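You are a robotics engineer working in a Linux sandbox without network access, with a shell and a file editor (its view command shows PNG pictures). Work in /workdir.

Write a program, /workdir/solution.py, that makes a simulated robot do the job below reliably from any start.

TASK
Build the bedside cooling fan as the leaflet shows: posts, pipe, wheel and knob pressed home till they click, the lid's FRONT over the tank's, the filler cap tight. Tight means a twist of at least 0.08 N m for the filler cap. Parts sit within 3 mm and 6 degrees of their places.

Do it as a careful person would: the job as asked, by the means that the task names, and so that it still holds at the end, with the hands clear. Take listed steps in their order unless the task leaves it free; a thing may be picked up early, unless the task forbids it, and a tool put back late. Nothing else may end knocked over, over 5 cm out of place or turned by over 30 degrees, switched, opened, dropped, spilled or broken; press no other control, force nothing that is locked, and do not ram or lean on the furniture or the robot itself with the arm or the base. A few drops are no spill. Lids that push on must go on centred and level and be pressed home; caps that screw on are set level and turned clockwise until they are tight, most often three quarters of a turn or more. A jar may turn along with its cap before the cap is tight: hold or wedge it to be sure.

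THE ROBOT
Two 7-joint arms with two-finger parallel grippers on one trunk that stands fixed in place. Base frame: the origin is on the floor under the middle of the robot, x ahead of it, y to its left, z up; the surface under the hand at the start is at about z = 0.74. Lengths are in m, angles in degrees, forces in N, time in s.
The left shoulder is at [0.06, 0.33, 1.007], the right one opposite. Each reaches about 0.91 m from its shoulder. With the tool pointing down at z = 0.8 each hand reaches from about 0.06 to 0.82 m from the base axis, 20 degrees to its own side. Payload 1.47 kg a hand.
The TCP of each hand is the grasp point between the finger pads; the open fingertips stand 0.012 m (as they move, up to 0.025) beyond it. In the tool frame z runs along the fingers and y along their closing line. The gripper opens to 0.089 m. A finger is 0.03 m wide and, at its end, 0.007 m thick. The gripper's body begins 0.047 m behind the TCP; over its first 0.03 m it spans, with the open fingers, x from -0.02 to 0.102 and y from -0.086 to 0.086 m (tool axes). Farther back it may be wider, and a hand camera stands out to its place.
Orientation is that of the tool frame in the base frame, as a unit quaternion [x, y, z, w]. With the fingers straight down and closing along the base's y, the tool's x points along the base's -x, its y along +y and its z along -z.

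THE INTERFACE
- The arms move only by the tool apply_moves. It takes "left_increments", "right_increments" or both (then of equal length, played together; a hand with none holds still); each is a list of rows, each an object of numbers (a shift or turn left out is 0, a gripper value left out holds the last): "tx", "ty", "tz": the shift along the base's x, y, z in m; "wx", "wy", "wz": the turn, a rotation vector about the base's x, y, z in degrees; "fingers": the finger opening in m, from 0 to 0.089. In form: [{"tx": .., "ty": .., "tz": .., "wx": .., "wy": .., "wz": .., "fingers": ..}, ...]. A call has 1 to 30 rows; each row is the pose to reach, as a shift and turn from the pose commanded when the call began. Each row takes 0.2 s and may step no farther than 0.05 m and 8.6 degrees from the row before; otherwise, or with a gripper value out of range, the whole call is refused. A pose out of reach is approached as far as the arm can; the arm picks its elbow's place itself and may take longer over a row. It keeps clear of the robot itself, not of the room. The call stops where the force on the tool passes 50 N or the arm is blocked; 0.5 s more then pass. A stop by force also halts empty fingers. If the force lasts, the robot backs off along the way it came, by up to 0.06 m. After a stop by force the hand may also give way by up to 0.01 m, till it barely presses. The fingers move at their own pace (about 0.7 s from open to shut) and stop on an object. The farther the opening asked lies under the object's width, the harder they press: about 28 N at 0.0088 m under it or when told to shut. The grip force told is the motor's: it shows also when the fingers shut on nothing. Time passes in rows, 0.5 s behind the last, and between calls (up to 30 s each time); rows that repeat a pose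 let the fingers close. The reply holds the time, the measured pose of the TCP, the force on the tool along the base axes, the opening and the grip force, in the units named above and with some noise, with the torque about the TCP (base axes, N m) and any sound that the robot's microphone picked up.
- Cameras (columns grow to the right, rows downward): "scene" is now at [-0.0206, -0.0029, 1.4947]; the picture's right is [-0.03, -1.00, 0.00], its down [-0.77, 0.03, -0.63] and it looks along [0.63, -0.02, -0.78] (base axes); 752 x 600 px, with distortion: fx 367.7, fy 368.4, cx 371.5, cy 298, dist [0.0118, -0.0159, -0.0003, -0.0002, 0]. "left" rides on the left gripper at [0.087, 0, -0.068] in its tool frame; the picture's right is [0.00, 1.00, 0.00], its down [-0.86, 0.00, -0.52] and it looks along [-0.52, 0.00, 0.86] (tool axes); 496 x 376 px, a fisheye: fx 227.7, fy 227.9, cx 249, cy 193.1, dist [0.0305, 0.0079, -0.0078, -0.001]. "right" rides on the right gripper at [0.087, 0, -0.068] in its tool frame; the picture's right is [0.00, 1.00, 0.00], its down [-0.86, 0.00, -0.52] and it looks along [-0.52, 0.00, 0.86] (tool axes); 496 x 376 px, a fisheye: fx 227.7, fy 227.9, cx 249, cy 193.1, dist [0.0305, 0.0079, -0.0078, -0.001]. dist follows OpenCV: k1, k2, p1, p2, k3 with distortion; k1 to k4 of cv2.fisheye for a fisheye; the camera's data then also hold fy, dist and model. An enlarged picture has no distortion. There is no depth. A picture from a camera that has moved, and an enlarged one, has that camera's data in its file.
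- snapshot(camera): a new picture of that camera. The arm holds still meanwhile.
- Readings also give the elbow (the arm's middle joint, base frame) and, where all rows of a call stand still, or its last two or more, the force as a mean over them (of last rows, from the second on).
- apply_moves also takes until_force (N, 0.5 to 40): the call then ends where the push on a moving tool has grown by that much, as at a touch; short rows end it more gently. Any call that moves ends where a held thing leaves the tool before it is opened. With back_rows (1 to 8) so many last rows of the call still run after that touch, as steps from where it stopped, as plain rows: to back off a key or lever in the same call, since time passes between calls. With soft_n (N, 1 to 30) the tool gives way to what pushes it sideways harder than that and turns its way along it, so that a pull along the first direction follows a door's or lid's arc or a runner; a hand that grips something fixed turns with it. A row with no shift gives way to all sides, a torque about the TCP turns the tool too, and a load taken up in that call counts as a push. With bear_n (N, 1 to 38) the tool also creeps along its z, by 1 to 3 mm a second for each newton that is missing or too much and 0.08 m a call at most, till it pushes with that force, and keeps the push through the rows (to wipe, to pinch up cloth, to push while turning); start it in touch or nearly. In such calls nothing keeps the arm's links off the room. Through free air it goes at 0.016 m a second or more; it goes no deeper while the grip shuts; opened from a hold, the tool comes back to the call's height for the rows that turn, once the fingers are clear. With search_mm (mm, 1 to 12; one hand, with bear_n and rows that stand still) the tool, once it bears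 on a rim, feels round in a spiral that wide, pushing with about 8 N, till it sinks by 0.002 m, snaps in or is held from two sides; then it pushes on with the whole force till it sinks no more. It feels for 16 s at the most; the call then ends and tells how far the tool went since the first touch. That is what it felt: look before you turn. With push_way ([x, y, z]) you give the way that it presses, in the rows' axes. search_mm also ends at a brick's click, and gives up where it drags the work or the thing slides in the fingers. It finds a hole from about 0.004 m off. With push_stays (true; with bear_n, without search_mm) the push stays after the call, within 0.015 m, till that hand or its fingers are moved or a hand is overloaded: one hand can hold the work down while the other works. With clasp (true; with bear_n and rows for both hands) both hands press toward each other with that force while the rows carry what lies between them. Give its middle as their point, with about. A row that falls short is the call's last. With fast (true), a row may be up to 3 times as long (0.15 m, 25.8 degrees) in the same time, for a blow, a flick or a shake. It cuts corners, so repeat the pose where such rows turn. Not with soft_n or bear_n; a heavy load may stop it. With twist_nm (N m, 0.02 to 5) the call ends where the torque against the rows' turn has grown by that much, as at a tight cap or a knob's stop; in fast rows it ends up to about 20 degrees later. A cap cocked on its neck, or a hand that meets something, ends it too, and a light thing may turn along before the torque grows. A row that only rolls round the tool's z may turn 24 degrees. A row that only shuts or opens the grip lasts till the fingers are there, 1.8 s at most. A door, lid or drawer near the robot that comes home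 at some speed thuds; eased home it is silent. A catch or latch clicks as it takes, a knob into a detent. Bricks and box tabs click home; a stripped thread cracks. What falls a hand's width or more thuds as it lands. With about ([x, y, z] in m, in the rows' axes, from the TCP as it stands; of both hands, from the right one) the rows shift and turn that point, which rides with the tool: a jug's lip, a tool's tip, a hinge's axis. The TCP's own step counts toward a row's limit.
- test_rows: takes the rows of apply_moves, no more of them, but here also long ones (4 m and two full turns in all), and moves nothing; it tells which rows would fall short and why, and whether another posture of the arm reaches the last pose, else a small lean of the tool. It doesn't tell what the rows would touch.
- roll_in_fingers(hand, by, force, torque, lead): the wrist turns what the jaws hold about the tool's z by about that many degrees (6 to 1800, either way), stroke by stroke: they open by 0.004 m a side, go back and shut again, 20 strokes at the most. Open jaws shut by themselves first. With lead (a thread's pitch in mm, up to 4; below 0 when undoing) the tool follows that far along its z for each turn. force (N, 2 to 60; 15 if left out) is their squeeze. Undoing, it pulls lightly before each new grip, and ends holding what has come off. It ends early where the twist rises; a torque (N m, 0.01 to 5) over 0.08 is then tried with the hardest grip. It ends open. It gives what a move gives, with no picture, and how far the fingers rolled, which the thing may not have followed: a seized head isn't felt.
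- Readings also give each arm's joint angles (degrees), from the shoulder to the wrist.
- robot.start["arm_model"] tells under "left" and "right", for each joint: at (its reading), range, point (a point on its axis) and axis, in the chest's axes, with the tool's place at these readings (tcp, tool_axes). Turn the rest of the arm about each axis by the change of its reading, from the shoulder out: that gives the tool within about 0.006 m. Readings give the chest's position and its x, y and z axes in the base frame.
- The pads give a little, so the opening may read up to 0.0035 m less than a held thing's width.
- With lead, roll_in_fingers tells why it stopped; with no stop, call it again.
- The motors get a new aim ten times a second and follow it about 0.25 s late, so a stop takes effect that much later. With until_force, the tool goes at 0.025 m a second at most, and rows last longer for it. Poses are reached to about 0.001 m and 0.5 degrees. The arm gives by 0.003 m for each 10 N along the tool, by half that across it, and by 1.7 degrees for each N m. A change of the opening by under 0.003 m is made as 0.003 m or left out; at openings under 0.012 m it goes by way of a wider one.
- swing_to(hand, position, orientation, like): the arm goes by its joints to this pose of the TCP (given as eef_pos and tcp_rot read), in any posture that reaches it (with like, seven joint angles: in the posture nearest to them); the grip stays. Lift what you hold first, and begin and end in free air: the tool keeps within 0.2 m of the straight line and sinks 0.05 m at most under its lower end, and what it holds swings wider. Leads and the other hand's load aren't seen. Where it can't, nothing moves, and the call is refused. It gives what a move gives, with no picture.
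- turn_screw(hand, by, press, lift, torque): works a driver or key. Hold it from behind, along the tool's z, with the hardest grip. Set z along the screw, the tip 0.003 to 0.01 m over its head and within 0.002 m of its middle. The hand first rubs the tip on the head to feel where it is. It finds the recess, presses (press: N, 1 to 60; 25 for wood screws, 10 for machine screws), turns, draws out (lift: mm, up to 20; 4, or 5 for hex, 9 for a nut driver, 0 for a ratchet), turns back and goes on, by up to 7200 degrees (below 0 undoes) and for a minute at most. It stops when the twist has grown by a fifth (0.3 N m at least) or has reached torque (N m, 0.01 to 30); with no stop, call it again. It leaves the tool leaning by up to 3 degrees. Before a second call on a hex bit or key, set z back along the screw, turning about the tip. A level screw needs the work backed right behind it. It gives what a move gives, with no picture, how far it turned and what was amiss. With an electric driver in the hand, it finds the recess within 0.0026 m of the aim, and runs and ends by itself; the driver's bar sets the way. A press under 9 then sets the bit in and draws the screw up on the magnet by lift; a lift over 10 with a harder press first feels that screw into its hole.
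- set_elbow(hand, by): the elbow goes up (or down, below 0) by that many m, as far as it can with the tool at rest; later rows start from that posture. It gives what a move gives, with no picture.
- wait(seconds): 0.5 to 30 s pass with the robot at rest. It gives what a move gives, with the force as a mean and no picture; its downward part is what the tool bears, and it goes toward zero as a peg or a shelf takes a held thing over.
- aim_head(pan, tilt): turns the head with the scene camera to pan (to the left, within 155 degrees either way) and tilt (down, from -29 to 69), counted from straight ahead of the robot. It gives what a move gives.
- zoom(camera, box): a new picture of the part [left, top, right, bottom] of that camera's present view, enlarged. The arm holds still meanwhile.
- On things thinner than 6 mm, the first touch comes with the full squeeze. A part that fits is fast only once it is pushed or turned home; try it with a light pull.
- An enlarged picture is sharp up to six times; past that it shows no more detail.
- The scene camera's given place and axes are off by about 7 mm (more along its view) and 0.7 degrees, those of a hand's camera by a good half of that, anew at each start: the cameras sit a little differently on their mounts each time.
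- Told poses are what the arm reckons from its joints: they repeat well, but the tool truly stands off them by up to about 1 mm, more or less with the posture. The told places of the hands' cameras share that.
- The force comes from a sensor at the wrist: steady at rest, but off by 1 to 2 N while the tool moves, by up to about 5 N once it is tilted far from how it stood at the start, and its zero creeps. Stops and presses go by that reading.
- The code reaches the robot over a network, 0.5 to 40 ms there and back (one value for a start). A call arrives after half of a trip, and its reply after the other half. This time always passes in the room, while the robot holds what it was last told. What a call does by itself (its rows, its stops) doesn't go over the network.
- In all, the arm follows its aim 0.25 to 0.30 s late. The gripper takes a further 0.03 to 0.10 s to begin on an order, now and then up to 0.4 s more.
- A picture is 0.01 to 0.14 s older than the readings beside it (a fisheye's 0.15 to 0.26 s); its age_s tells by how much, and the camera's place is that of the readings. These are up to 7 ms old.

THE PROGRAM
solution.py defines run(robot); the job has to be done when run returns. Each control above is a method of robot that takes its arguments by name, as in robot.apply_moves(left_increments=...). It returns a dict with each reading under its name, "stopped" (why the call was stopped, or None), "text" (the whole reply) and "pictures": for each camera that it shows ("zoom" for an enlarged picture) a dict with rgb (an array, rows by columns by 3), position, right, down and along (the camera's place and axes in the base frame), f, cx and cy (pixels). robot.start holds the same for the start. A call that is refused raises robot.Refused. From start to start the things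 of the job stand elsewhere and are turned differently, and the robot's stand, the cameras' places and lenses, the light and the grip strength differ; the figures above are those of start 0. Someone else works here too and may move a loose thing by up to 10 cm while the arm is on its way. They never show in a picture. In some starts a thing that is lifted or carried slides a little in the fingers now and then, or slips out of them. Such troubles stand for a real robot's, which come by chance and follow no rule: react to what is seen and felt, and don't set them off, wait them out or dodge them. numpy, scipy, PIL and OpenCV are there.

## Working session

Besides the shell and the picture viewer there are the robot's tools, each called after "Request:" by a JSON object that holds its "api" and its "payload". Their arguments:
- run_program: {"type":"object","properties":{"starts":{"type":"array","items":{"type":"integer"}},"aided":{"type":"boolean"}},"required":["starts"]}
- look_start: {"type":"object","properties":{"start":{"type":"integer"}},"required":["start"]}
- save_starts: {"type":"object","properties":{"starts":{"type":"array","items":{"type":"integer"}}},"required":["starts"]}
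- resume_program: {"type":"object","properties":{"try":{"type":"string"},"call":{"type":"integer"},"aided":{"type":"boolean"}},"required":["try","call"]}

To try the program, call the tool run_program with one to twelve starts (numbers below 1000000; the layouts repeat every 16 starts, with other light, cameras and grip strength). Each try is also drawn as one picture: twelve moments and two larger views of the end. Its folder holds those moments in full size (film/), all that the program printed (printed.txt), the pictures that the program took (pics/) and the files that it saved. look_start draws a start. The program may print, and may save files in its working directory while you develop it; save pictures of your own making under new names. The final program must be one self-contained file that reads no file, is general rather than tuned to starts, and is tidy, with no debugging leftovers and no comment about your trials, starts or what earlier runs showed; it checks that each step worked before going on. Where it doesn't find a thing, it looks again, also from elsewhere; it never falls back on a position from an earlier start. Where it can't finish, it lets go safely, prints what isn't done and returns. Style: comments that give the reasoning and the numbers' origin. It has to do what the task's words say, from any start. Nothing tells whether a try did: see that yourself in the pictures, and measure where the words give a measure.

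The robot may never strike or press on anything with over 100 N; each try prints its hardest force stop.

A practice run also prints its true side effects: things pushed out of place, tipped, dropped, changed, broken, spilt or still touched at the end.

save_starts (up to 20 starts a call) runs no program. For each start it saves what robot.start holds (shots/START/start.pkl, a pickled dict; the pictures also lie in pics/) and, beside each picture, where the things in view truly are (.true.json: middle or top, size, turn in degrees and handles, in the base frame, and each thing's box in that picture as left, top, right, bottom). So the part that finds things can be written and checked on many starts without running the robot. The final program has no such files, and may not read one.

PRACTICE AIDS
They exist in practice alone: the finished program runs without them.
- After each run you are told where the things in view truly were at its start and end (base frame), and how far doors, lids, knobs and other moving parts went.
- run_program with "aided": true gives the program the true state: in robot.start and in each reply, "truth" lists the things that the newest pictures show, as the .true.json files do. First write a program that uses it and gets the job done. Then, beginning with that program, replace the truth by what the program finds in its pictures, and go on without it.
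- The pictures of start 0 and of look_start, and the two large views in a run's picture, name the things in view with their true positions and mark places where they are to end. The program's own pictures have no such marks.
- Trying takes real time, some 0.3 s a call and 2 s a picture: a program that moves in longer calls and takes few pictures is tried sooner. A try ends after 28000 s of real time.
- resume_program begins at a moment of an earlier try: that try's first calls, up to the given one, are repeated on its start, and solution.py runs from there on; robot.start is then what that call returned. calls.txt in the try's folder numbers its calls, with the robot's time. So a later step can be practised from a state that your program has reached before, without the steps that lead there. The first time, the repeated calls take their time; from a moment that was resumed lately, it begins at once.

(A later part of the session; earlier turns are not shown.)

```bash
cd /workdir && cat src/d_view.py src/e_survey.py
```

```text
# ---------------------------------------------------------------------------------------------
# Pictures, and fitting the models to them
# ---------------------------------------------------------------------------------------------

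def ramp(value, zero, one):
    return np.clip((value - zero) / (one - zero), 0, 1)


def colour_maps(rgb):
    """How well each pixel (white-balanced, paper white = 1) matches each colour, 0 to 1."""
    hue, sat, value = cv2.split(cv2.cvtColor(rgb, cv2.COLOR_RGB2HSV))

    def near(centre, full, none):
        return ramp(abs(wrap(hue - centre)), none, full)

    grey = ramp(sat, 0.34, 0.2)
    return {
        "blue": near(205, 20, 40) * ramp(sat, 0.15, 0.3),
        "navy": near(220, 12, 25) * ramp(sat, 0.4, 0.55),
        "green": near(135, 30, 50) * ramp(sat, 0.2, 0.35),
        "orange": near(24, 10, 18) * np.maximum(ramp(sat * value, 0.3, 0.45), ramp(sat, 0.6, 0.7)),
        "red": near(358, 8, 15) * ramp(sat, 0.4, 0.55),
        "straw": near(48, 14, 21) * ramp(sat, 0.3, 0.42),
        "wood": near(20, 9, 16) * ramp(sat, 0.12, 0.25),
        "grey": grey,
        "pale": grey * ramp(value, 0.3, 0.5),
        "dark": grey * ramp(value, 0.55, 0.4),
    }


def camera_pose(picture):
    pose = shift(*picture["position"])
    axes = np.array([picture["right"], picture["down"], picture["along"]]).T
    pose[:3, :3] = Rotation.from_matrix(axes).as_matrix()
    return pose


class View:
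    """An enlarged (and so undistorted) picture with the pose of its camera."""
    DIRECTIONS = 12

    def __init__(self, picture, pose, white, in_front=()):
        self.rgb, self.pose, self.white, self.in_front = picture["rgb"], pose, white, in_front
        self.f, self.centre = picture["f"], np.array([picture["cx"], picture["cy"]])
        self.size = np.array(self.rgb.shape[1::-1])
        self.store = {}

    @property
    def eye(self):
        return self.pose[:3, 3]

    def project(self, points):
        local = (points - self.eye) @ self.pose[:3, :3]
        return self.f * local[..., :2] / np.maximum(local[..., 2:], 0.01) + self.centre

    def rays(self, pixels):
        flat = (pixels - self.centre) / self.f
        return np.concatenate([flat, np.ones_like(flat[..., :1])], -1) @ self.pose[:3, :3].T

    def on_level(self, pixels, z):
        rays = self.rays(pixels)
        return self.eye + rays * (z - self.eye[2]) / np.minimum(rays[..., 2:], -0.01)

    def shows(self, pixels, border=3):
        return ((pixels >= border) & (pixels <= self.size - 1 - border)).all(-1)

    def pixels_per_mm(self, point):
        return self.f * MM / max((point - self.eye) @ self.pose[:3, 2], 0.05)

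    def cached(self, key, make):
        if key not in self.store:
            self.store[key] = make()
        return self.store[key]

    def smooth(self, sigma):
        return self.cached(("smooth", sigma), lambda: cv2.GaussianBlur(
            (self.rgb / self.white).astype(np.float32), (0, 0), sigma))

    def colour(self, name):
        return self.cached("colours", lambda: colour_maps(self.smooth(1.2)))[name]

    def edge_maps(self, slack):
        """Per direction of the normal: how clear an edge lies within slack pixels, 0 to 1."""
        def make():
            image = np.log(self.smooth(1.0) + 0.15)  # so that an edge in shade counts as well
            dx, dy = (cv2.Sobel(image, -1, i, 1 - i) / 8 for i in (1, 0))
            xx, xy, yy = ((a * b).sum(-1) for a, b in ((dx, dx), (dx, dy), (dy, dy)))
            usual = 3 * np.median(np.sqrt(xx + yy)) + 0.01
            disc = cv2.getStructuringElement(cv2.MORPH_ELLIPSE, (2 * slack + 1,) * 2)
            maps = []
            for a in np.arange(self.DIRECTIONS) * np.pi / self.DIRECTIONS:
                # The change across the edge less that along it: grain and corners cancel.
                across = (xx - yy) * float(np.cos(2 * a)) + 2 * xy * float(np.sin(2 * a))
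                strength = np.sqrt(np.maximum(across, 0))
                clear = strength / (strength + usual)
                maps.append(cv2.GaussianBlur(cv2.dilate(clear, disc), (0, 0), 0.7 * slack))
            return np.array(maps)
        return self.cached(("edges", slack), make)

    def read(self, image, pixels, layer=None):
        """The nearest pixels' values; 0 outside the picture."""
        col, row = np.moveaxis(np.clip(np.rint(pixels), 0, self.size - 1).astype(int), -1, 0)
        return (image[row, col] if layer is None else image[layer, row, col]) * self.shows(pixels)

    def median(self, points):
        """The picture's middling colour at these points."""
        pixels = self.project(points)
        col, row = pixels[self.shows(pixels)].astype(int).T
        return np.median(self.rgb[row, col], axis=0)

    def visible_edges(self, thing, others):
        """Points on the edges that nothing hides, and the edges' normals in the picture."""
        edges = [(piece.pose, piece.shape.edges_from(carry(piece.inward, self.eye)))
                 for piece in thing.pieces]
        points = np.vstack([carry(pose, rows[:, :3]) for pose, rows in edges])
        along = np.vstack([rows[:, 3:] @ pose[:3, :3].T for pose, rows in edges])
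        rays, pixels = points - self.eye, self.project(points)
        along = self.project(points + along * MM) - pixels
        seen = (self.shows(pixels) & (norm(along) > 0.15 * self.pixels_per_mm(thing.middle))
                & (first_hit([thing], self.eye, rays, -0.2 * MM) > 1)
                & (first_hit([*others, *self.in_front], self.eye, rays, 0.5 * MM) > 1))
        return points[seen], unit(along[seen])[:, ::-1] * (1, -1)

    def visible_faces(self, thing, others):
        """Points on the thing's faces by colour, and points in a band just outside its outline."""
        band = 4 * MM
        pixels = self.project(thing.corners)
        margin = band / MM * self.pixels_per_mm(thing.middle)
        low = np.clip(pixels.min(0) - margin, 0, self.size)
        high = np.clip(pixels.max(0) + margin, 0, self.size)
        # An additive sequence covers the box evenly without lining up with thin faces.
        rays = self.rays(low + (high - low) * (np.arange(500)[:, None] * [0.754878, 0.56984] % 1))
        depths = np.hstack([piece.entries(self.eye, rays) for piece in thing.pieces])
        depth, wider = depths.min(1), first_hit([thing], self.eye, rays, band)
        hidden = first_hit([*others, *self.in_front], self.eye, rays)
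        colours = np.array([solid.colour or "" for piece in thing.pieces
                            for solid in piece.shape.solids])[depths.argmin(1)]
        faces = {}
        for colour in sorted(set(colours[depth < hidden]) - {""}):
            chosen = (depth < hidden) & (colours == colour)
            faces[colour] = self.eye + rays[chosen] * depth[chosen, None]
        around = np.isinf(depth) & np.isfinite(wider) & np.isinf(hidden)
        return faces, self.eye + rays[around] * wider[around, None]

    def likeness(self, thing, others, shifts, slack):
        """Per shift of the thing: how well its edges and how well its colours match, 0 to 1."""
        points, normals = self.visible_edges(thing, others)
        faces, around = self.visible_faces(thing, others)
        if len(points) < 8 or not faces:
            return np.zeros((2, len(shifts)))
        shifts = shifts[:, None]
        layer = np.rint(heading(normals) / 180 * self.DIRECTIONS).astype(int) % self.DIRECTIONS
        slack = int(np.clip(round(slack / MM * self.pixels_per_mm(thing.middle)), 1, 4))
        edges = self.read(self.edge_maps(slack), self.project(points + shifts), layer).mean(1)
        colours = sum(self.read(self.colour(name), self.project(face + shifts)).sum(1)
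                      for name, face in faces.items()) / sum(map(len, faces.values()))
        if len(around):
            main = self.colour(max(faces, key=lambda name: len(faces[name])))
            colours = colours * (1 - 0.7 * self.read(main, self.project(around + shifts)).mean(1))
        return np.array([edges, colours])

    def nearest_edges(self, pixels, normals, reach):
        """Along each normal: the offset (pixels) of the likeliest edge, and how clear it is."""
        offsets = spread(reach + 1.5, 0.5)
        lines = pixels[:, None] + normals[:, None] * offsets[:, None]
        profile = 0
        for aside in (-2, -1, 0, 1, 2):
            at = (lines + aside * normals[:, None, ::-1] * (1, -1)).astype(np.float32)
            profile = profile + cv2.remap(self.smooth(0.8), at, None, cv2.INTER_CUBIC,
                                          borderMode=cv2.BORDER_REPLICATE) / 5
        slope = norm(profile[:, 2:] - profile[:, :-2])
        before, here, after = slope[:, :-2], slope[:, 1:-1], slope[:, 2:]
        offsets = offsets[2:-2]
        merit = np.sqrt(here) * np.exp(-(offsets / reach) ** 2) * (here >= before) * (here > after)
        best = np.arange(len(pixels)), merit.argmax(1)
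        bend = np.minimum(before[best] - 2 * here[best] + after[best], -1e-9)
        clear = (merit[best] > 0) * ramp(here[best], 0.01, 0.05)
        return np.where(clear, offsets[best[1]] + (before[best] - after[best]) / bend / 4, 0), clear


def search(views, thing, others, poses, shifts, slack):
    """The best of these poses of the thing under these shifts, with its likeness (0 to 1)."""
    best = (-1, None)
    for pose in poses:
        merit = np.mean([view.likeness(thing.at(pose), others, shifts, slack) for view in views],
                        axis=(0, 1))
        if merit.max() > best[0]:
            best = merit.max(), moved(pose, shifts[merit.argmax()])
    return best


def fit(views, thing, others, pose, freedom, axes, reaches=(2.5, 1.5, 0.8, 0.6)):
    """Draws the model's edges onto those of the pictures, beginning at this pose.

    freedom: how far the thing's own pose may be off, as three shifts (mm) along and three turns
    (degrees) about the axes. In what the pictures leave open, the thing keeps its own pose.
    reaches: how far from the model an edge is looked for in each round, in mm.
    """
    rotation, pivot = axes[:3, :3], axes[:3, 3]
    scale = np.array(freedom) * ([MM] * 3 + [np.pi / 180] * 3)
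    state = np.r_[(carry(pose @ thing.inward, pivot) - pivot) @ rotation,
                  np.radians(turn_between(thing.pose, pose)) @ rotation] / scale
    for reach in reaches:
        slopes, gaps, widths, trusts = [], [], [], []
        for view in views:
            points, normals = view.visible_edges(thing.at(pose), others)
            if len(points) < 8:
                continue
            pixels = view.project(points)
            sharpness = view.pixels_per_mm(points.mean(0))
            width = max(reach * sharpness, 2)
            gap, clear = view.nearest_edges(pixels, normals, width)
            motions = [*rotation.T[:, None], *np.cross(rotation.T[:, None], points - pivot)]
            slope = [((view.project(points + 1e-5 * m) - pixels) * normals).sum(1) / 1e-5
                     for m in motions]
            slopes.append(np.transpose(slope) * scale)
            gaps.append(gap)
            widths.append(np.full(len(gap), width / 3))
            # Neighbouring points err alike, so each counts as if good to 1.5 pixels and 0.7 mm.
            trusts.append(clear / (1.5 ** 2 + (0.7 * sharpness) ** 2))
        if not slopes:
            break
        slope, gap, width = np.vstack(slopes), np.hstack(gaps), np.hstack(widths)
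        step = np.zeros(6)
        for softness in (3, 2, 1, 1):
            weight = np.hstack(trusts) / (1 + ((gap - slope @ step) / (softness * width)) ** 2) ** 2
            step = np.linalg.solve((slope.T * weight) @ slope + np.eye(6),
                                   (slope.T * weight) @ gap - state)
        state += step
        change = state * scale
        pose = moved(thing.pose, rotation @ change[:3], np.degrees(rotation @ change[3:]), pivot)
    return pose


def locate(views, thing, others, reach, freedom, axes=None, spins=((0, 0, 0),)):
    """Finds the thing near its pose: within reach (mm along the axes), under one of the spins.

    Returns the thing as found and its likeness.
    """
    axes = shift(*thing.middle) if axes is None else axes
    rotation, pivot = axes[:3, :3], axes[:3, 3]
    step = max(max(reach) / 8, 1)
    shifts = lattice(*(spread(r, step) for r in reach)) * MM @ rotation.T
    poses = [moved(thing.pose, spin=rotation @ spin, about=pivot) for spin in spins]
    pose = search(views, thing, others, poses, shifts, 0.7 * step * MM)[1]
    pose = fit(views, thing, others, pose, freedom, axes)
    return thing.at(pose), likeness_of(views, thing.at(pose), others)


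def likeness_of(views, thing, others):
    return search(views, thing, others, [thing.pose], np.zeros((1, 3)), MM)[0]


# ---------------------------------------------------------------------------------------------
# Finding things on the table
# ---------------------------------------------------------------------------------------------

def stitch(pictures):
    """Enlarged pictures of a camera at rest differ only in scale and offset: joins them."""
    f = min(p["f"] for p in pictures)
    starts = np.array([np.array([-p["cx"], -p["cy"]]) * f / p["f"] for p in pictures])
    sizes = np.array([np.array(p["rgb"].shape[1::-1]) * f / p["f"] for p in pictures])
    low = starts.min(0)
    width, height = ((starts + sizes).max(0) - low).astype(int)
    rgb = np.zeros((height, width, 3), np.uint8)
    for picture, start in zip(pictures, starts):
        cv2.warpAffine(picture["rgb"], np.c_[np.eye(2) * f / picture["f"], start - low],
                       (width, height), rgb, borderMode=cv2.BORDER_TRANSPARENT)
    return {**pictures[0], "rgb": rgb, "f": f, "cx": -low[0], "cy": -low[1]}


class Table:
    """The table's top: the hull of the largest patch of wood in a view."""

    def __init__(self, view):
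        step = 0.005
        grid = lattice(np.arange(0.2, 1.1, step), spread(0.8, step))
        grid = grid.reshape(-1, len(spread(0.8, step)), 3) + TABLE * Z
        wood = (view.read(view.colour("wood"), view.project(grid)) > 0.5).astype(np.uint8)
        wood = cv2.morphologyEx(wood, cv2.MORPH_CLOSE, np.ones((3, 3)))
        # The legs are of the same wood, but under 0.1 m wide on the top's level.
        wood = cv2.morphologyEx(wood, cv2.MORPH_OPEN, np.ones((3, 25)))
        _, labels, stats, _ = cv2.connectedComponentsWithStats(wood)
        top = labels == 1 + stats[1:, cv2.CC_STAT_AREA].argmax()
        self.sides = ConvexHull(grid[top][:, :2]).equations.copy()
        # The board's front face shows too; it adds up to 0.03 m on the robot's side.
        self.sides[:, 2] += 0.03 * np.maximum(-self.sides[:, 0], 0)

    def margin(self, points):
        """How far inside the edge each point lies."""
        return -(points[..., :2] @ self.sides[:, :2].T + self.sides[:, 2]).max(-1)


def standing(thing):
    """The poses (over the base's origin) in which the thing can stand, a few degrees apart."""
    if thing.name == "leaflet":  # it faces the robot and leans back on its stand
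        return [upright(0, 0, yaw=yaw - 90) @ turn(-LEAFLET_LEAN * X) for yaw in spread(30, 3)]
    if thing.shape.drums[0]:
        return [upright(0, 0)]
    return [upright(0, 0, yaw=yaw) for yaw in range(0, 360, 6)]


def lying(thing):
    """The poses in which the thing lies on its side."""
    shape = thing.shape
    # The pipe rests on its thick head and its thinner socket, and so slopes by 3 degrees.
    slope, height = (3, 10 * MM) if thing.name == "pipe" else (0, shape.size[1] / 2)
    return [upright(0, 0, TABLE + height, yaw) @ turn((90 - slope) * X) @ shift(*-shape.middle)
            for yaw in range(0, 360, 8)]


def rests_of(thing):
    """The families of poses in which the thing may be found, the likeliest first."""
    if thing.name in ("pad", "panel", "grille", "post"):
        return [lying(thing)]
    return [standing(thing)] + ([lying(thing)] if thing.shape.drums[0] else [])


def main_colour(thing):
    """The colour of most of the thing's surface, and the middle of that part (own frame)."""
    areas, sums = {}, {}
    for piece in thing.at(np.eye(4)).pieces:
        for solid in (s for s in piece.shape.solids if s.colour):
            area = solid.half @ np.roll(solid.half, 1)
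            areas[solid.colour] = areas.get(solid.colour, 0) + area
            sums[solid.colour] = sums.get(solid.colour, 0) + area * carry(piece.pose, solid.centre)
    colour = max(areas, key=areas.get)
    return colour, sums[colour] / areas[colour]


def find(view, thing, others, rests, table):
    """Looks for the thing wherever the view shows its colour. Returns likeness and pose."""
    colour, anchor = main_colour(thing)
    size = min(norm(np.ptp(thing.at(rests[0]).corners, axis=0)), 0.2)
    step, middle = np.clip(size / 25, 2 * MM, 7 * MM), carry(rests[0], anchor)
    xs, ys = np.arange(0.25, 1.1, step), spread(0.75, step)
    spots = lattice(xs, ys, [middle[2]])
    coloured = view.read(view.colour(colour), view.project(spots)) * (table.margin(spots) > -0.03)
    some = coloured > 0
    coloured[some] *= np.isinf(first_hit(others, view.eye, spots[some] - view.eye, 2 * MM))
    coloured = cv2.GaussianBlur(coloured.reshape(len(xs), -1), (0, 0), size / step / 7)
    count, labels = cv2.connectedComponents(
        (coloured > max(0.08, 0.3 * coloured.max())).astype(np.uint8))
    patches = [coloured * (labels == label) for label in range(1, count)]
    rough = []
    for patch in sorted(patches, key=np.max, reverse=True)[:6]:
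        near = spots[patch.ravel() > 0.6 * patch.max()]
        for rest in rests:
            pose = moved(rest, (near.mean(0) - carry(rest, anchor)) * (1, 1, 0))
            rough.append(search([view], thing, others, [pose], near - near.mean(0), step / 2))
    best = (0.0, thing.pose)
    for _, pose in sorted(rough, key=lambda found: -found[0])[:8]:
        pose = fit([view], thing.at(pose), others, pose, (5, 5, 2, 0.3, 0.3, 3),
                   shift(*thing.at(pose).middle), (5, 3, 2, 2))
        best = max(best, (likeness_of([view], thing.at(pose), others), pose), key=lambda f: f[0])
    return best
```

```bash
cd /workdir && cat src/f_arm.py src/g_plan.py
```

```text
# ---------------------------------------------------------------------------------------------
# The arms
# ---------------------------------------------------------------------------------------------

DOWN = turn(180 * X)  # fingers down, camera on the far side: the wrist is then in mid-range
MOUNT = shift(0.087, 0, -0.068) @ turn(-31.15 * Y) @ turn(90 * Z)  # the camera in the tool frame
# From the arm model: the links, and where the wrist's centre lies behind and beside the TCP.
UPPER_ARM, FOREARM, WRIST_BEHIND, WRIST_BESIDE = 0.2977, 0.3512, 0.247, 0.076
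FULL_STRETCH = UPPER_ARM + FOREARM - 0.012
# The arm gives 0.7 mm for each newton; a light touch is this much above the sensor's noise.
GIVE, TOUCH = 0.7 * MM, 4.0
WIDEST_LOOK = 43  # degrees off the camera's axis; past that an enlarged picture grows coarse


def fisheye(points):
    """How many degrees to the right of a camera's axis and below it the points lie (its frame)."""
    return angle_between(points, Z)[:, None] * unit(points[:, :2])


def fingertip(opening):
    """How far the tips stand beyond the TCP. The fingers swing on links 55 mm long."""
    return np.sqrt(0.055 ** 2 - (opening / 2 - 0.009) ** 2) - 0.0299


def finger_shape(opening):
    """The fingers, their links and the gripper's body as they hide things from their own camera."""
    half, tip = opening / 2 / MM, fingertip(opening) / MM
    return Shape([block(x, (half * s, (half + thick) * s), (tip - far, tip - near), edged=False)
                  for s in (-1, 1) for x, thick, near, far
                  in ((15, 7, 0, 40), (8, 13, 8, 50), (14, 24, 45, 75), (14, 48, 64, 100))]
                 + [block(28, 55, (-160, -49), edged=False)])


def hand_balls(opening):
    """The hand as balls in the tool frame: rows of x, y, z, radius and the gap wished for."""
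    half, tip = opening / 2 / MM, fingertip(opening) / MM
    side = [(x, half + 3.3, tip - back, 3.3, 6)  # pad
            for x in (-12, -6, 0, 6, 12) for back in (3.3, 11, 20, 36)]
    side += [(x, half + 9.5, tip - back, 3, 6) for x in (-5, 5) for back in (11, 19, 29, 40)]
    side += [(0, half + 10, tip - 58, 14, 12), (0, half + 36, tip - 76, 15, 15)]  # links
    side += [(0, 28, -73, 26, 20), (0, 18, -110, 37, 20), (0, 14, -155, 41, 25)]  # body
    side += [(87, 10, -80, 19, 20), (55, 10, -95, 18, 20), (-42, 10, -98, 20, 20)]  # camera, box
    side += [(0, 0, -200, 46, 30), (0, 0, -250, 52, 30)]
    return np.vstack([side, np.array(side) * (1, -1, 1, 1, 1)]) * MM


def held_balls(held):
    """A held thing (posed in the tool frame) as a cloud of points."""
    cloud = held.shape.middle + lattice(*[spread(0.5, 0.25)] * 3) * held.shape.size
    return np.c_[carry(held.pose, cloud), np.tile((0, 20 * MM), (len(cloud), 1))]


class Arm:
    def __init__(self, robot, side):
        self.robot, self.side, self.reply = robot, side, robot.start
        self.sign = 1 if side == "left" else -1
        self.shoulder = np.array([0.06, 0.33 * self.sign, 1.007])
        self.correction = None  # of the camera's told place, once it is calibrated
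        self.white = np.array([215.0, 205.0, 180.0])  # the lid's colour in a usual light
        self.parked = False
        self.held, self.held_width = None, 0  # the thing in the fingers, posed in the tool frame
        self.sounds = ""

    def call(self, control, **arguments):
        self.reply = getattr(self.robot, control)(**arguments)
        self.sounds += str(self.reply.get("heard", ""))
        return self.reply

    def reading(self, name):
        return np.array(self.reply[f"{self.side}_{name}"], float)

    @property
    def pose(self):
        pose = shift(*self.reading("eef_pos"))
        pose[:3, :3] = Rotation.from_quat(self.reading("tcp_rot")).as_matrix()
        return pose

    @property
    def opening(self):
        return float(self.reading("width"))

    @property
    def force(self):
        return self.reading("contact_force")

    @property
    def clicked(self):
        return "snap" in self.sounds or "click" in self.sounds

    # What the arm can reach, and what is in its way

    def posture(self, tools):
        """For many tool poses: wrist and elbow (at its highest), and the strain (1 at a limit)."""
        across, axis = tools[:, :3, 0], tools[:, :3, 2]
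        behind = tools[:, :3, 3] - WRIST_BEHIND * axis
        elbow = self.shoulder + 0.1 * Z
        for _ in range(3):
            back = elbow - behind
            beside = unit(back - (back * axis).sum(1)[:, None] * axis)
            wrist = behind + WRIST_BESIDE * beside
            stretch, out = norm(wrist - self.shoulder), unit(wrist - self.shoulder)
            along = (UPPER_ARM ** 2 - FOREARM ** 2 + stretch ** 2) / (2 * stretch)
            rise = np.sqrt(np.maximum(UPPER_ARM ** 2 - along ** 2, 0))
            elbow = self.shoulder + along[:, None] * out + rise[:, None] * unit(Z - out[:, 2:] * out)
        # The last joint ends at 175 degrees. With the tool in line with the forearm's axis
        # (13 degrees off the line from the elbow) the wrist would have to flip.
        roll, bend = angle_between(beside, -across), angle_between(wrist - elbow, axis) + 13
        strain = np.max([(stretch - 0.57) / (FULL_STRETCH - 0.57), (0.3 - stretch) / 0.08,
                         (roll / 160) ** 2, (50 - bend) / 30, (bend - 125) / 30], axis=0)
        return wrist, elbow, strain

    def balls(self, opening):
        return np.vstack([hand_balls(opening)] + ([held_balls(self.held)] if self.held else []))

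    def room(self, tools, balls, things):
        """Per tool pose: the least share of its wished gap that any ball of hand or arm has."""
        wrist, elbow, _ = self.posture(tools)
        links = [wrist + share * (elbow - wrist) for share in (0, 0.2, 0.45, 0.7)]
        points = np.hstack([np.einsum("nij,kj->nki", tools[:, :3, :3], balls[:, :3])
                            + tools[:, None, :3, 3], np.stack(links, 1)])
        radii, wished = np.vstack([balls[:, 3:], np.tile((0.055, 0.04), (len(links), 1))]).T
        gaps = np.minimum(gaps_to(things, points, radii, 0.04), points[..., 2] - radii - TABLE)
        return np.minimum(gaps / wished, 1).min(1)

    def polar(self, pose):
        """Bearing, distance and height from the shoulder; lean (two angles) and twist of the tool.

        Paths that are straight in these terms go round the shoulder and never wind the wrist up.
        """
        way = pose[:3, 3] - self.shoulder
        local = turn(-heading(way) * Z) @ pose
        lean = unit(np.cross(-Z, local[:3, 2])) * angle_between(-Z, local[:3, 2])
        return np.array([heading(way), norm(way[:2]), pose[2, 3], *lean[:2],
                         yaw_of(turn(-lean) @ local)])

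    def from_polar(self, bearing, distance, height, lean_x, lean_y, twist):
        return (upright(*self.shoulder[:2], height, bearing) @ shift(distance)
                @ turn((lean_x, lean_y, 0)) @ turn(twist * Z) @ DOWN)

    def route(self, goal, things, opening):
        """The lowest way up, across and down to the goal that keeps clear of the things."""
        balls, start, end = self.balls(opening), self.polar(self.pose), self.polar(goal)
        best = (-np.inf, None)
        for rise, pull in itertools.product(np.arange(0, 0.31, 0.03), (0, 0.04, 0.1, 0.18)):
            price = 1.5 * rise + pull
            if 1 - price < best[0]:
                continue
            corners = np.array([start, start, end, end])
            corners[1:3, 1] = np.minimum(corners[1:3, 1], corners[:, 1].max() - pull)
            corners[1:3, 2] = corners[:, 2].max() + rise
            path = [self.pose]
            for a, b in zip(corners, corners[1:]):
                count = int(np.ceil(norm((b - a) / (3, 0.03, 0.03, 6, 6, 6.5))))
                path += [self.from_polar(*row) for row in np.linspace(a, b, count + 1)[1:]]
            tools = np.array(path)
            room, strain = self.room(tools, balls, things), self.posture(tools)[2]
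            # The ends are given; a path is judged by how much tighter it gets than they are.
            merit = 1 + min(room.min() - min(room[0], room[-1]), 0) - price
            if (strain.max() <= max(1, strain[0], strain[-1]) + 0.02 and merit > best[0]
                    and room.min() > min(0.1, room[0] - 0.1)):
                best = merit, path[1:]
        if best[1] is None:
            raise Trouble(f"the {self.side} hand has no free way")
        return best[1]

    # Moving

    def play(self, rows, **options):
        """Plays rows of shift, turn and (if there is a seventh number) opening."""
        keys = ("tx", "ty", "tz", "wx", "wy", "wz", "fingers")
        rows = [dict(zip(keys, map(float, row))) for row in rows]
        self.parked = False
        stopped = self.call("apply_moves", **{f"{self.side}_increments": rows}, **options)["stopped"]
        if self.held and self.opening < self.held_width - 3 * MM:
            raise Trouble("it has slipped out of the fingers")
        return stopped

    def follow(self, path, opening=None, **options):
        """Goes through the poses, a row each. Returns why it was stopped, if it was."""
        for poses in np.array_split(np.array(path), -(-len(path) // 30)):
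            start = self.pose
            stopped = self.play([[*(pose - start)[:3, 3], *turn_between(start, pose)]
                                 + ([] if opening is None else [opening]) for pose in poses],
                                **options)
            if stopped:
                return stopped
        return None

    def glide(self, goal, step=0.015, **options):
        """Goes straight to the goal."""
        start = self.pose
        way, spin = (goal - start)[:3, 3], turn_between(start, goal)
        count = int(max(norm(way) / step, norm(spin) / 6)) + 1
        return self.follow([moved(start, share * way, share * spin)
                            for share in np.arange(1, count + 1) / count], **options)

    def travel(self, goal, things, opening=None):
        path = self.route(goal, things, self.opening if opening is None else opening)
        stopped = self.follow(path + [goal], opening)
        if stopped or norm((self.pose - goal)[:3, 3]) > 0.015:
            raise Trouble(f"the {self.side} hand did not arrive: {stopped or 'out of reach'}")

    def settle(self, goal, point=np.zeros(3)):
        """Goes to the goal, and corrects until that point of the tool is within 0.5 mm of its."""
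        self.glide(goal)
        for _ in range(3):
            miss = carry(goal, point) - carry(self.pose, point)
            if norm(miss[:2]) < 0.5 * MM:
                break
            self.play([[*(0.8 * miss), 0, 0, 0]])

    def feel_to(self, goal, force=TOUCH, step=0.004):
        """Goes slowly toward the goal till it is touched. Returns how far it stays short."""
        for _ in range(4):
            start = self.pose
            stopped = self.glide(goal, step, until_force=force)
            # Noise or a passing brush stops the call too; a real obstacle stops it again at once.
            if not stopped or norm((self.pose - start)[:3, 3]) < MM:
                break
        return norm((self.pose - goal)[:3, 3])

    def press(self, force, travel):
        """Pushes straight down till a click, that force or that travel, and eases off again."""
        start, rest, aim = self.pose[:3, 3], self.force, np.zeros(3)
        # The arm gives about its shoulder and elbow, so a push from below also drives the tool
        # outward. Aiming back along that line, and away from what side force is left, keeps
        # the push straight.
        levers = start - np.array([self.shoulder, self.reading("elbow")])
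        way = np.cross(np.cross(levers, Z), levers).sum(0)
        way /= -way[2]
        for _ in range(30):
            push = self.force - rest
            if self.clicked or push[2] > force - 1 or start[2] - self.pose[2, 3] > travel:
                break
            step = way * np.clip((force - push[2]) * GIVE, MM, 5 * MM)
            step[:2] += 0.2 * MM * push[:2] * (norm(push[:2]) > 0.6)
            aim += step
            if self.play([[*(step * share), 0, 0, 0] for share in (0.5, 1)]):
                return
        sag = aim - (self.pose[:3, 3] - start)
        self.play([[*(-sag * share), 0, 0, 0] for share in (0.3, 0.7, 1)])

    def contact_side(self):
        """After a touch from above: where the contact lies from the TCP, by the torque of a nudge."""
        self.play([[0, 0, -2 * MM, 0, 0, 0]])
        torque = self.reading("wrist_torque")
        self.play([[0, 0, 5 * MM, 0, 0, 0]])
        return np.cross(Z, torque - self.reading("wrist_torque"))

    def fingers(self, opening):
        self.play([[0, 0, 0, 0, 0, 0, opening]])

    def park(self, things):
        """Out to the side: clear of the other arm, and of the scene camera's view."""
        if self.parked:
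            return
        goal = self.from_polar(40 * self.sign, 0.355, 1.1, 0, 0, 0)
        if things:
            self.travel(goal, things)
        # By the joints, so that each turn of work starts from the same posture, elbow up.
        self.call("swing_to", hand=self.side, position=goal[:3, 3].tolist(),
                  orientation=Rotation.from_matrix(goal[:3, :3]).as_quat().tolist(),
                  like=[-40, -20, 0, 115, 0, 80, 0])
        self.parked = True

    # Seeing

    def sees(self, tool, points, things):
        """Which of the points the hand's camera would see with the tool at this pose."""
        camera = tool @ MOUNT
        things = [*things, Thing("fingers", finger_shape(self.opening), tool)]
        things += [self.held.at(tool @ self.held.pose)] if self.held else []
        return ((abs(fisheye(carry(inverse(camera), points))).max(1) < WIDEST_LOOK)
                & (first_hit(things, camera[:3, 3], points - camera[:3, 3], -0.3 * MM) > 1))

    def look(self, points):
        """An enlarged picture from the hand's camera that takes in these points."""
        self.call("wait", seconds=0.6)  # the picture is up to 0.26 s old and the arm still settles
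        lens = self.robot.start["pictures"][self.side]
        correction = np.eye(4) if self.correction is None else self.correction
        angles = fisheye(carry(inverse(self.pose @ MOUNT @ correction), points))
        pixels = lens["f"] * np.radians(np.clip(angles, -WIDEST_LOOK, WIDEST_LOOK))
        middle = (pixels.min(0) + pixels.max(0)) / 2 + (lens["cx"], lens["cy"])
        half = max(np.ptp(pixels, axis=0).max() / 2 + 8, 40)
        middle = np.clip(middle, half, np.array(lens["rgb"].shape[1::-1]) - half)
        box = np.r_[middle - half, middle + half].astype(int).tolist()
        picture = self.robot.zoom(camera=self.side, box=box)["pictures"]["zoom"]
        # The camera's axes are told more finely than the tool's.
        tool = camera_pose(picture) @ inverse(MOUNT)
        tool[:3, 3] = self.pose[:3, 3]
        return View(picture, tool @ MOUNT @ correction, self.white,
                    [Thing("fingers", finger_shape(self.opening), tool)])


# ---------------------------------------------------------------------------------------------
# The leaflet's steps, and choosing a grip
# ---------------------------------------------------------------------------------------------

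@dataclass
class Handling:
    """How a kind of part is held and fitted, in mm."""
    width: float  # between the pads
    height: float  # of the grip point over the part's foot
    depth: float  # of the fingertips past the grip point
    symmetry: int  # the part fits as well after a turn by so many degrees
    entry: float  # how far above its seat it first meets its guide
    drop: float = 0  # it may slide the last so many mm by itself, where fingers have no room
    pusher: float = None  # for parts that click: the opening with which the tips cover its top
    offsets: tuple = (0,)  # of the grip point along the part
    aside: float = 0  # and across it
    leans: tuple = (0, 5, 10, 15, 20, 26, 33, 41, 50, 60, 75, 90, -10, -20, -33, -45, -90)


HANDLING = {
    "tank": Handling(17.5, 33, 7, 90, 0, offsets=(0, 20, -20, 33, -33), aside=75.5),
    "basket": Handling(34, 31, 5, 15, 8),
    "pump": Handling(27, 44, 7, 15, 32),
    "float": Handling(27.6, 13, 7, 15, 30, drop=3),
    "motor": Handling(40, 30, 6, 15, 12),
    # The pipe is held by its tube from the side, so that the pads pass under its head.
    "pipe": Handling(12, 52, 7.5, 15, 12, pusher=0, leans=(58, 66, 75, 90, -58, -75, -90)),
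    "wheel": Handling(57.5, 53, 10, 15, 15, pusher=43),
    "pad": Handling(14.8, 124, 14, 180, 32, offsets=(0, -15, -30)),
    "post": Handling(20, 124, 14, 90, 18, pusher=0, offsets=(0, -4, 4)),
    "panel": Handling(4.3, 111, 8, 180, 120, drop=6, offsets=(0, 15, -15, -30)),
    "grille": Handling(4.3, 111, 8, 180, 120, offsets=(0, 15, -15, -30)),
    "lid": Handling(14, 37.5, 12, 360, 8),
    "knob": Handling(23.7, 11, 6, 15, 11, pusher=0),
    "cap": Handling(32.8, 10, 5, 15, 6),
}
FLAT = ("pad", "panel", "grille")


@dataclass
class Step:
    """A part, the part that it goes onto, and its seat in the frame of that one."""
    name: str
    host: str
    seat: np.ndarray


def step(name, host, x, y, z, yaw=0):
    return Step(name, host, upright(x * MM, y * MM, z * MM, yaw))


SIDES = ((0, 1, 0), (1, 0, 90), (-1, 0, 90))  # back, right, left
STEPS = [
    step("basket", "tank", *RING_AT, 8),
    step("pump", "basket", 0, 0, 4),
    step("float", "tank", *ROD_AT, 32),
    step("motor", "tank", *CUP_AT, 30),
    step("pipe", "pump", 0, 0, 50),
    step("wheel", "motor", 0, 0, 40),
    *(step("pad", "tank", CHANNEL * x, CHANNEL * y, 8, yaw) for x, y, yaw in SIDES),
    *(step("post", "tank", SOCKET * x, SOCKET * y, 22) for x, y in CORNERS),
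    *(step("panel", "tank", SOCKET * x, SOCKET * y, RIM, yaw) for x, y, yaw in SIDES),
    step("grille", "tank", 0, -SOCKET, RIM),
    step("lid", "tank", 0, 0, 152),
    step("knob", "lid", *SPINDLE_AT, 14),
    step("cap", "lid", *NECK_AT, 17),
]

# The fingers open so much wider than the part to take it, and to let it go.
TAKING_PLAY, LEAVING_PLAY = 14 * MM, 6 * MM
STAND_BACK = 0.07  # from here the hand's camera has the whole part in view
GOOD_PLAN = 1.0  # of 2 for an upright grip with ample room and reach at both ends
LIFT = 0.04  # the racks hold their parts 22 mm deep


@dataclass
class Plan:
    merit: float
    arm: Arm
    grip: np.ndarray  # the tool in the part's frame
    source: np.ndarray  # the part where it is and where it goes, each turned to suit the grip
    target: np.ndarray


@cache
def grips(name):
    """The tool's poses in the part's frame, each with a price: straight and centred is best."""
    handling, poses, prices = HANDLING[name], [], []
    for yaw, offset, lean in itertools.product((0, 180) if name in ("lid", "tank") else (0,),
                                               handling.offsets, handling.leans):
        # A pad that meets the part askew leads with its (rounded) corner, so it goes less deep.
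        depth = handling.depth - 12 * np.sin(np.radians(abs(wrap(lean, 90))))
        poses.append(upright(offset * MM, handling.aside * MM, handling.height * MM, yaw) @ DOWN
                     @ turn(lean * Y) @ shift(z=depth * MM - fingertip(handling.width * MM)))
        # Leaning backward brings the camera low, where it judges distances poorly.
        prices.append((abs(lean) - handling.leans[0]) / 90 - min(lean, 0) / 200 + abs(offset) / 80)
    return np.array(poses), np.array(prices)


def rate_end(arm, name, holds, pose, things, play, lift, drop):
    """Per grip: the best merit of holding the part at this pose, and the turned pose that has it."""
    handling = HANDLING[name]
    turned = np.array([pose @ turn(yaw * Z) for yaw in range(0, 360, handling.symmetry)])
    tools = (turned[None] @ holds[:, None]).reshape(-1, 4, 4)
    stations = (shift(z=drop) @ tools, shift(z=drop + 0.02) @ tools,
                tools @ shift(z=-STAND_BACK), shift(z=lift) @ tools)
    strain = np.max([arm.posture(station)[2] for station in stations], axis=0)
    room, reached = np.zeros(len(tools)), strain < 1
    if reached.any():
        balls = hand_balls(handling.width * MM + play)
        room[reached] = np.min([arm.room(station[reached], balls, things) for station in stations], 0)
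    merit = np.where(room > 0.1, 2 * room - room ** 2 - 0.6 * np.maximum(strain, 0) ** 3
                     - 0.1 * strain, -np.inf).reshape(-1, len(turned))
    return merit.max(1), turned[merit.argmax(1)]


def plan_move(arms, thing, target, things, lift, drop):
    """The best way to bring the thing to the target in one grip, or None."""
    poses, prices = grips(thing.name)
    plans = []
    for arm in arms:
        taking, sources = rate_end(arm, thing.name, poses, thing.pose, things, TAKING_PLAY, LIFT, 0)
        leaving, targets = rate_end(arm, thing.name, poses, target, things, LEAVING_PLAY, lift, drop)
        merit = taking + leaving - prices
        k = merit.argmax()
        if np.isfinite(merit[k]):
            plans.append(Plan(merit[k], arm, poses[k], sources[k], targets[k]))
    return max(plans, key=lambda plan: plan.merit, default=None)
```

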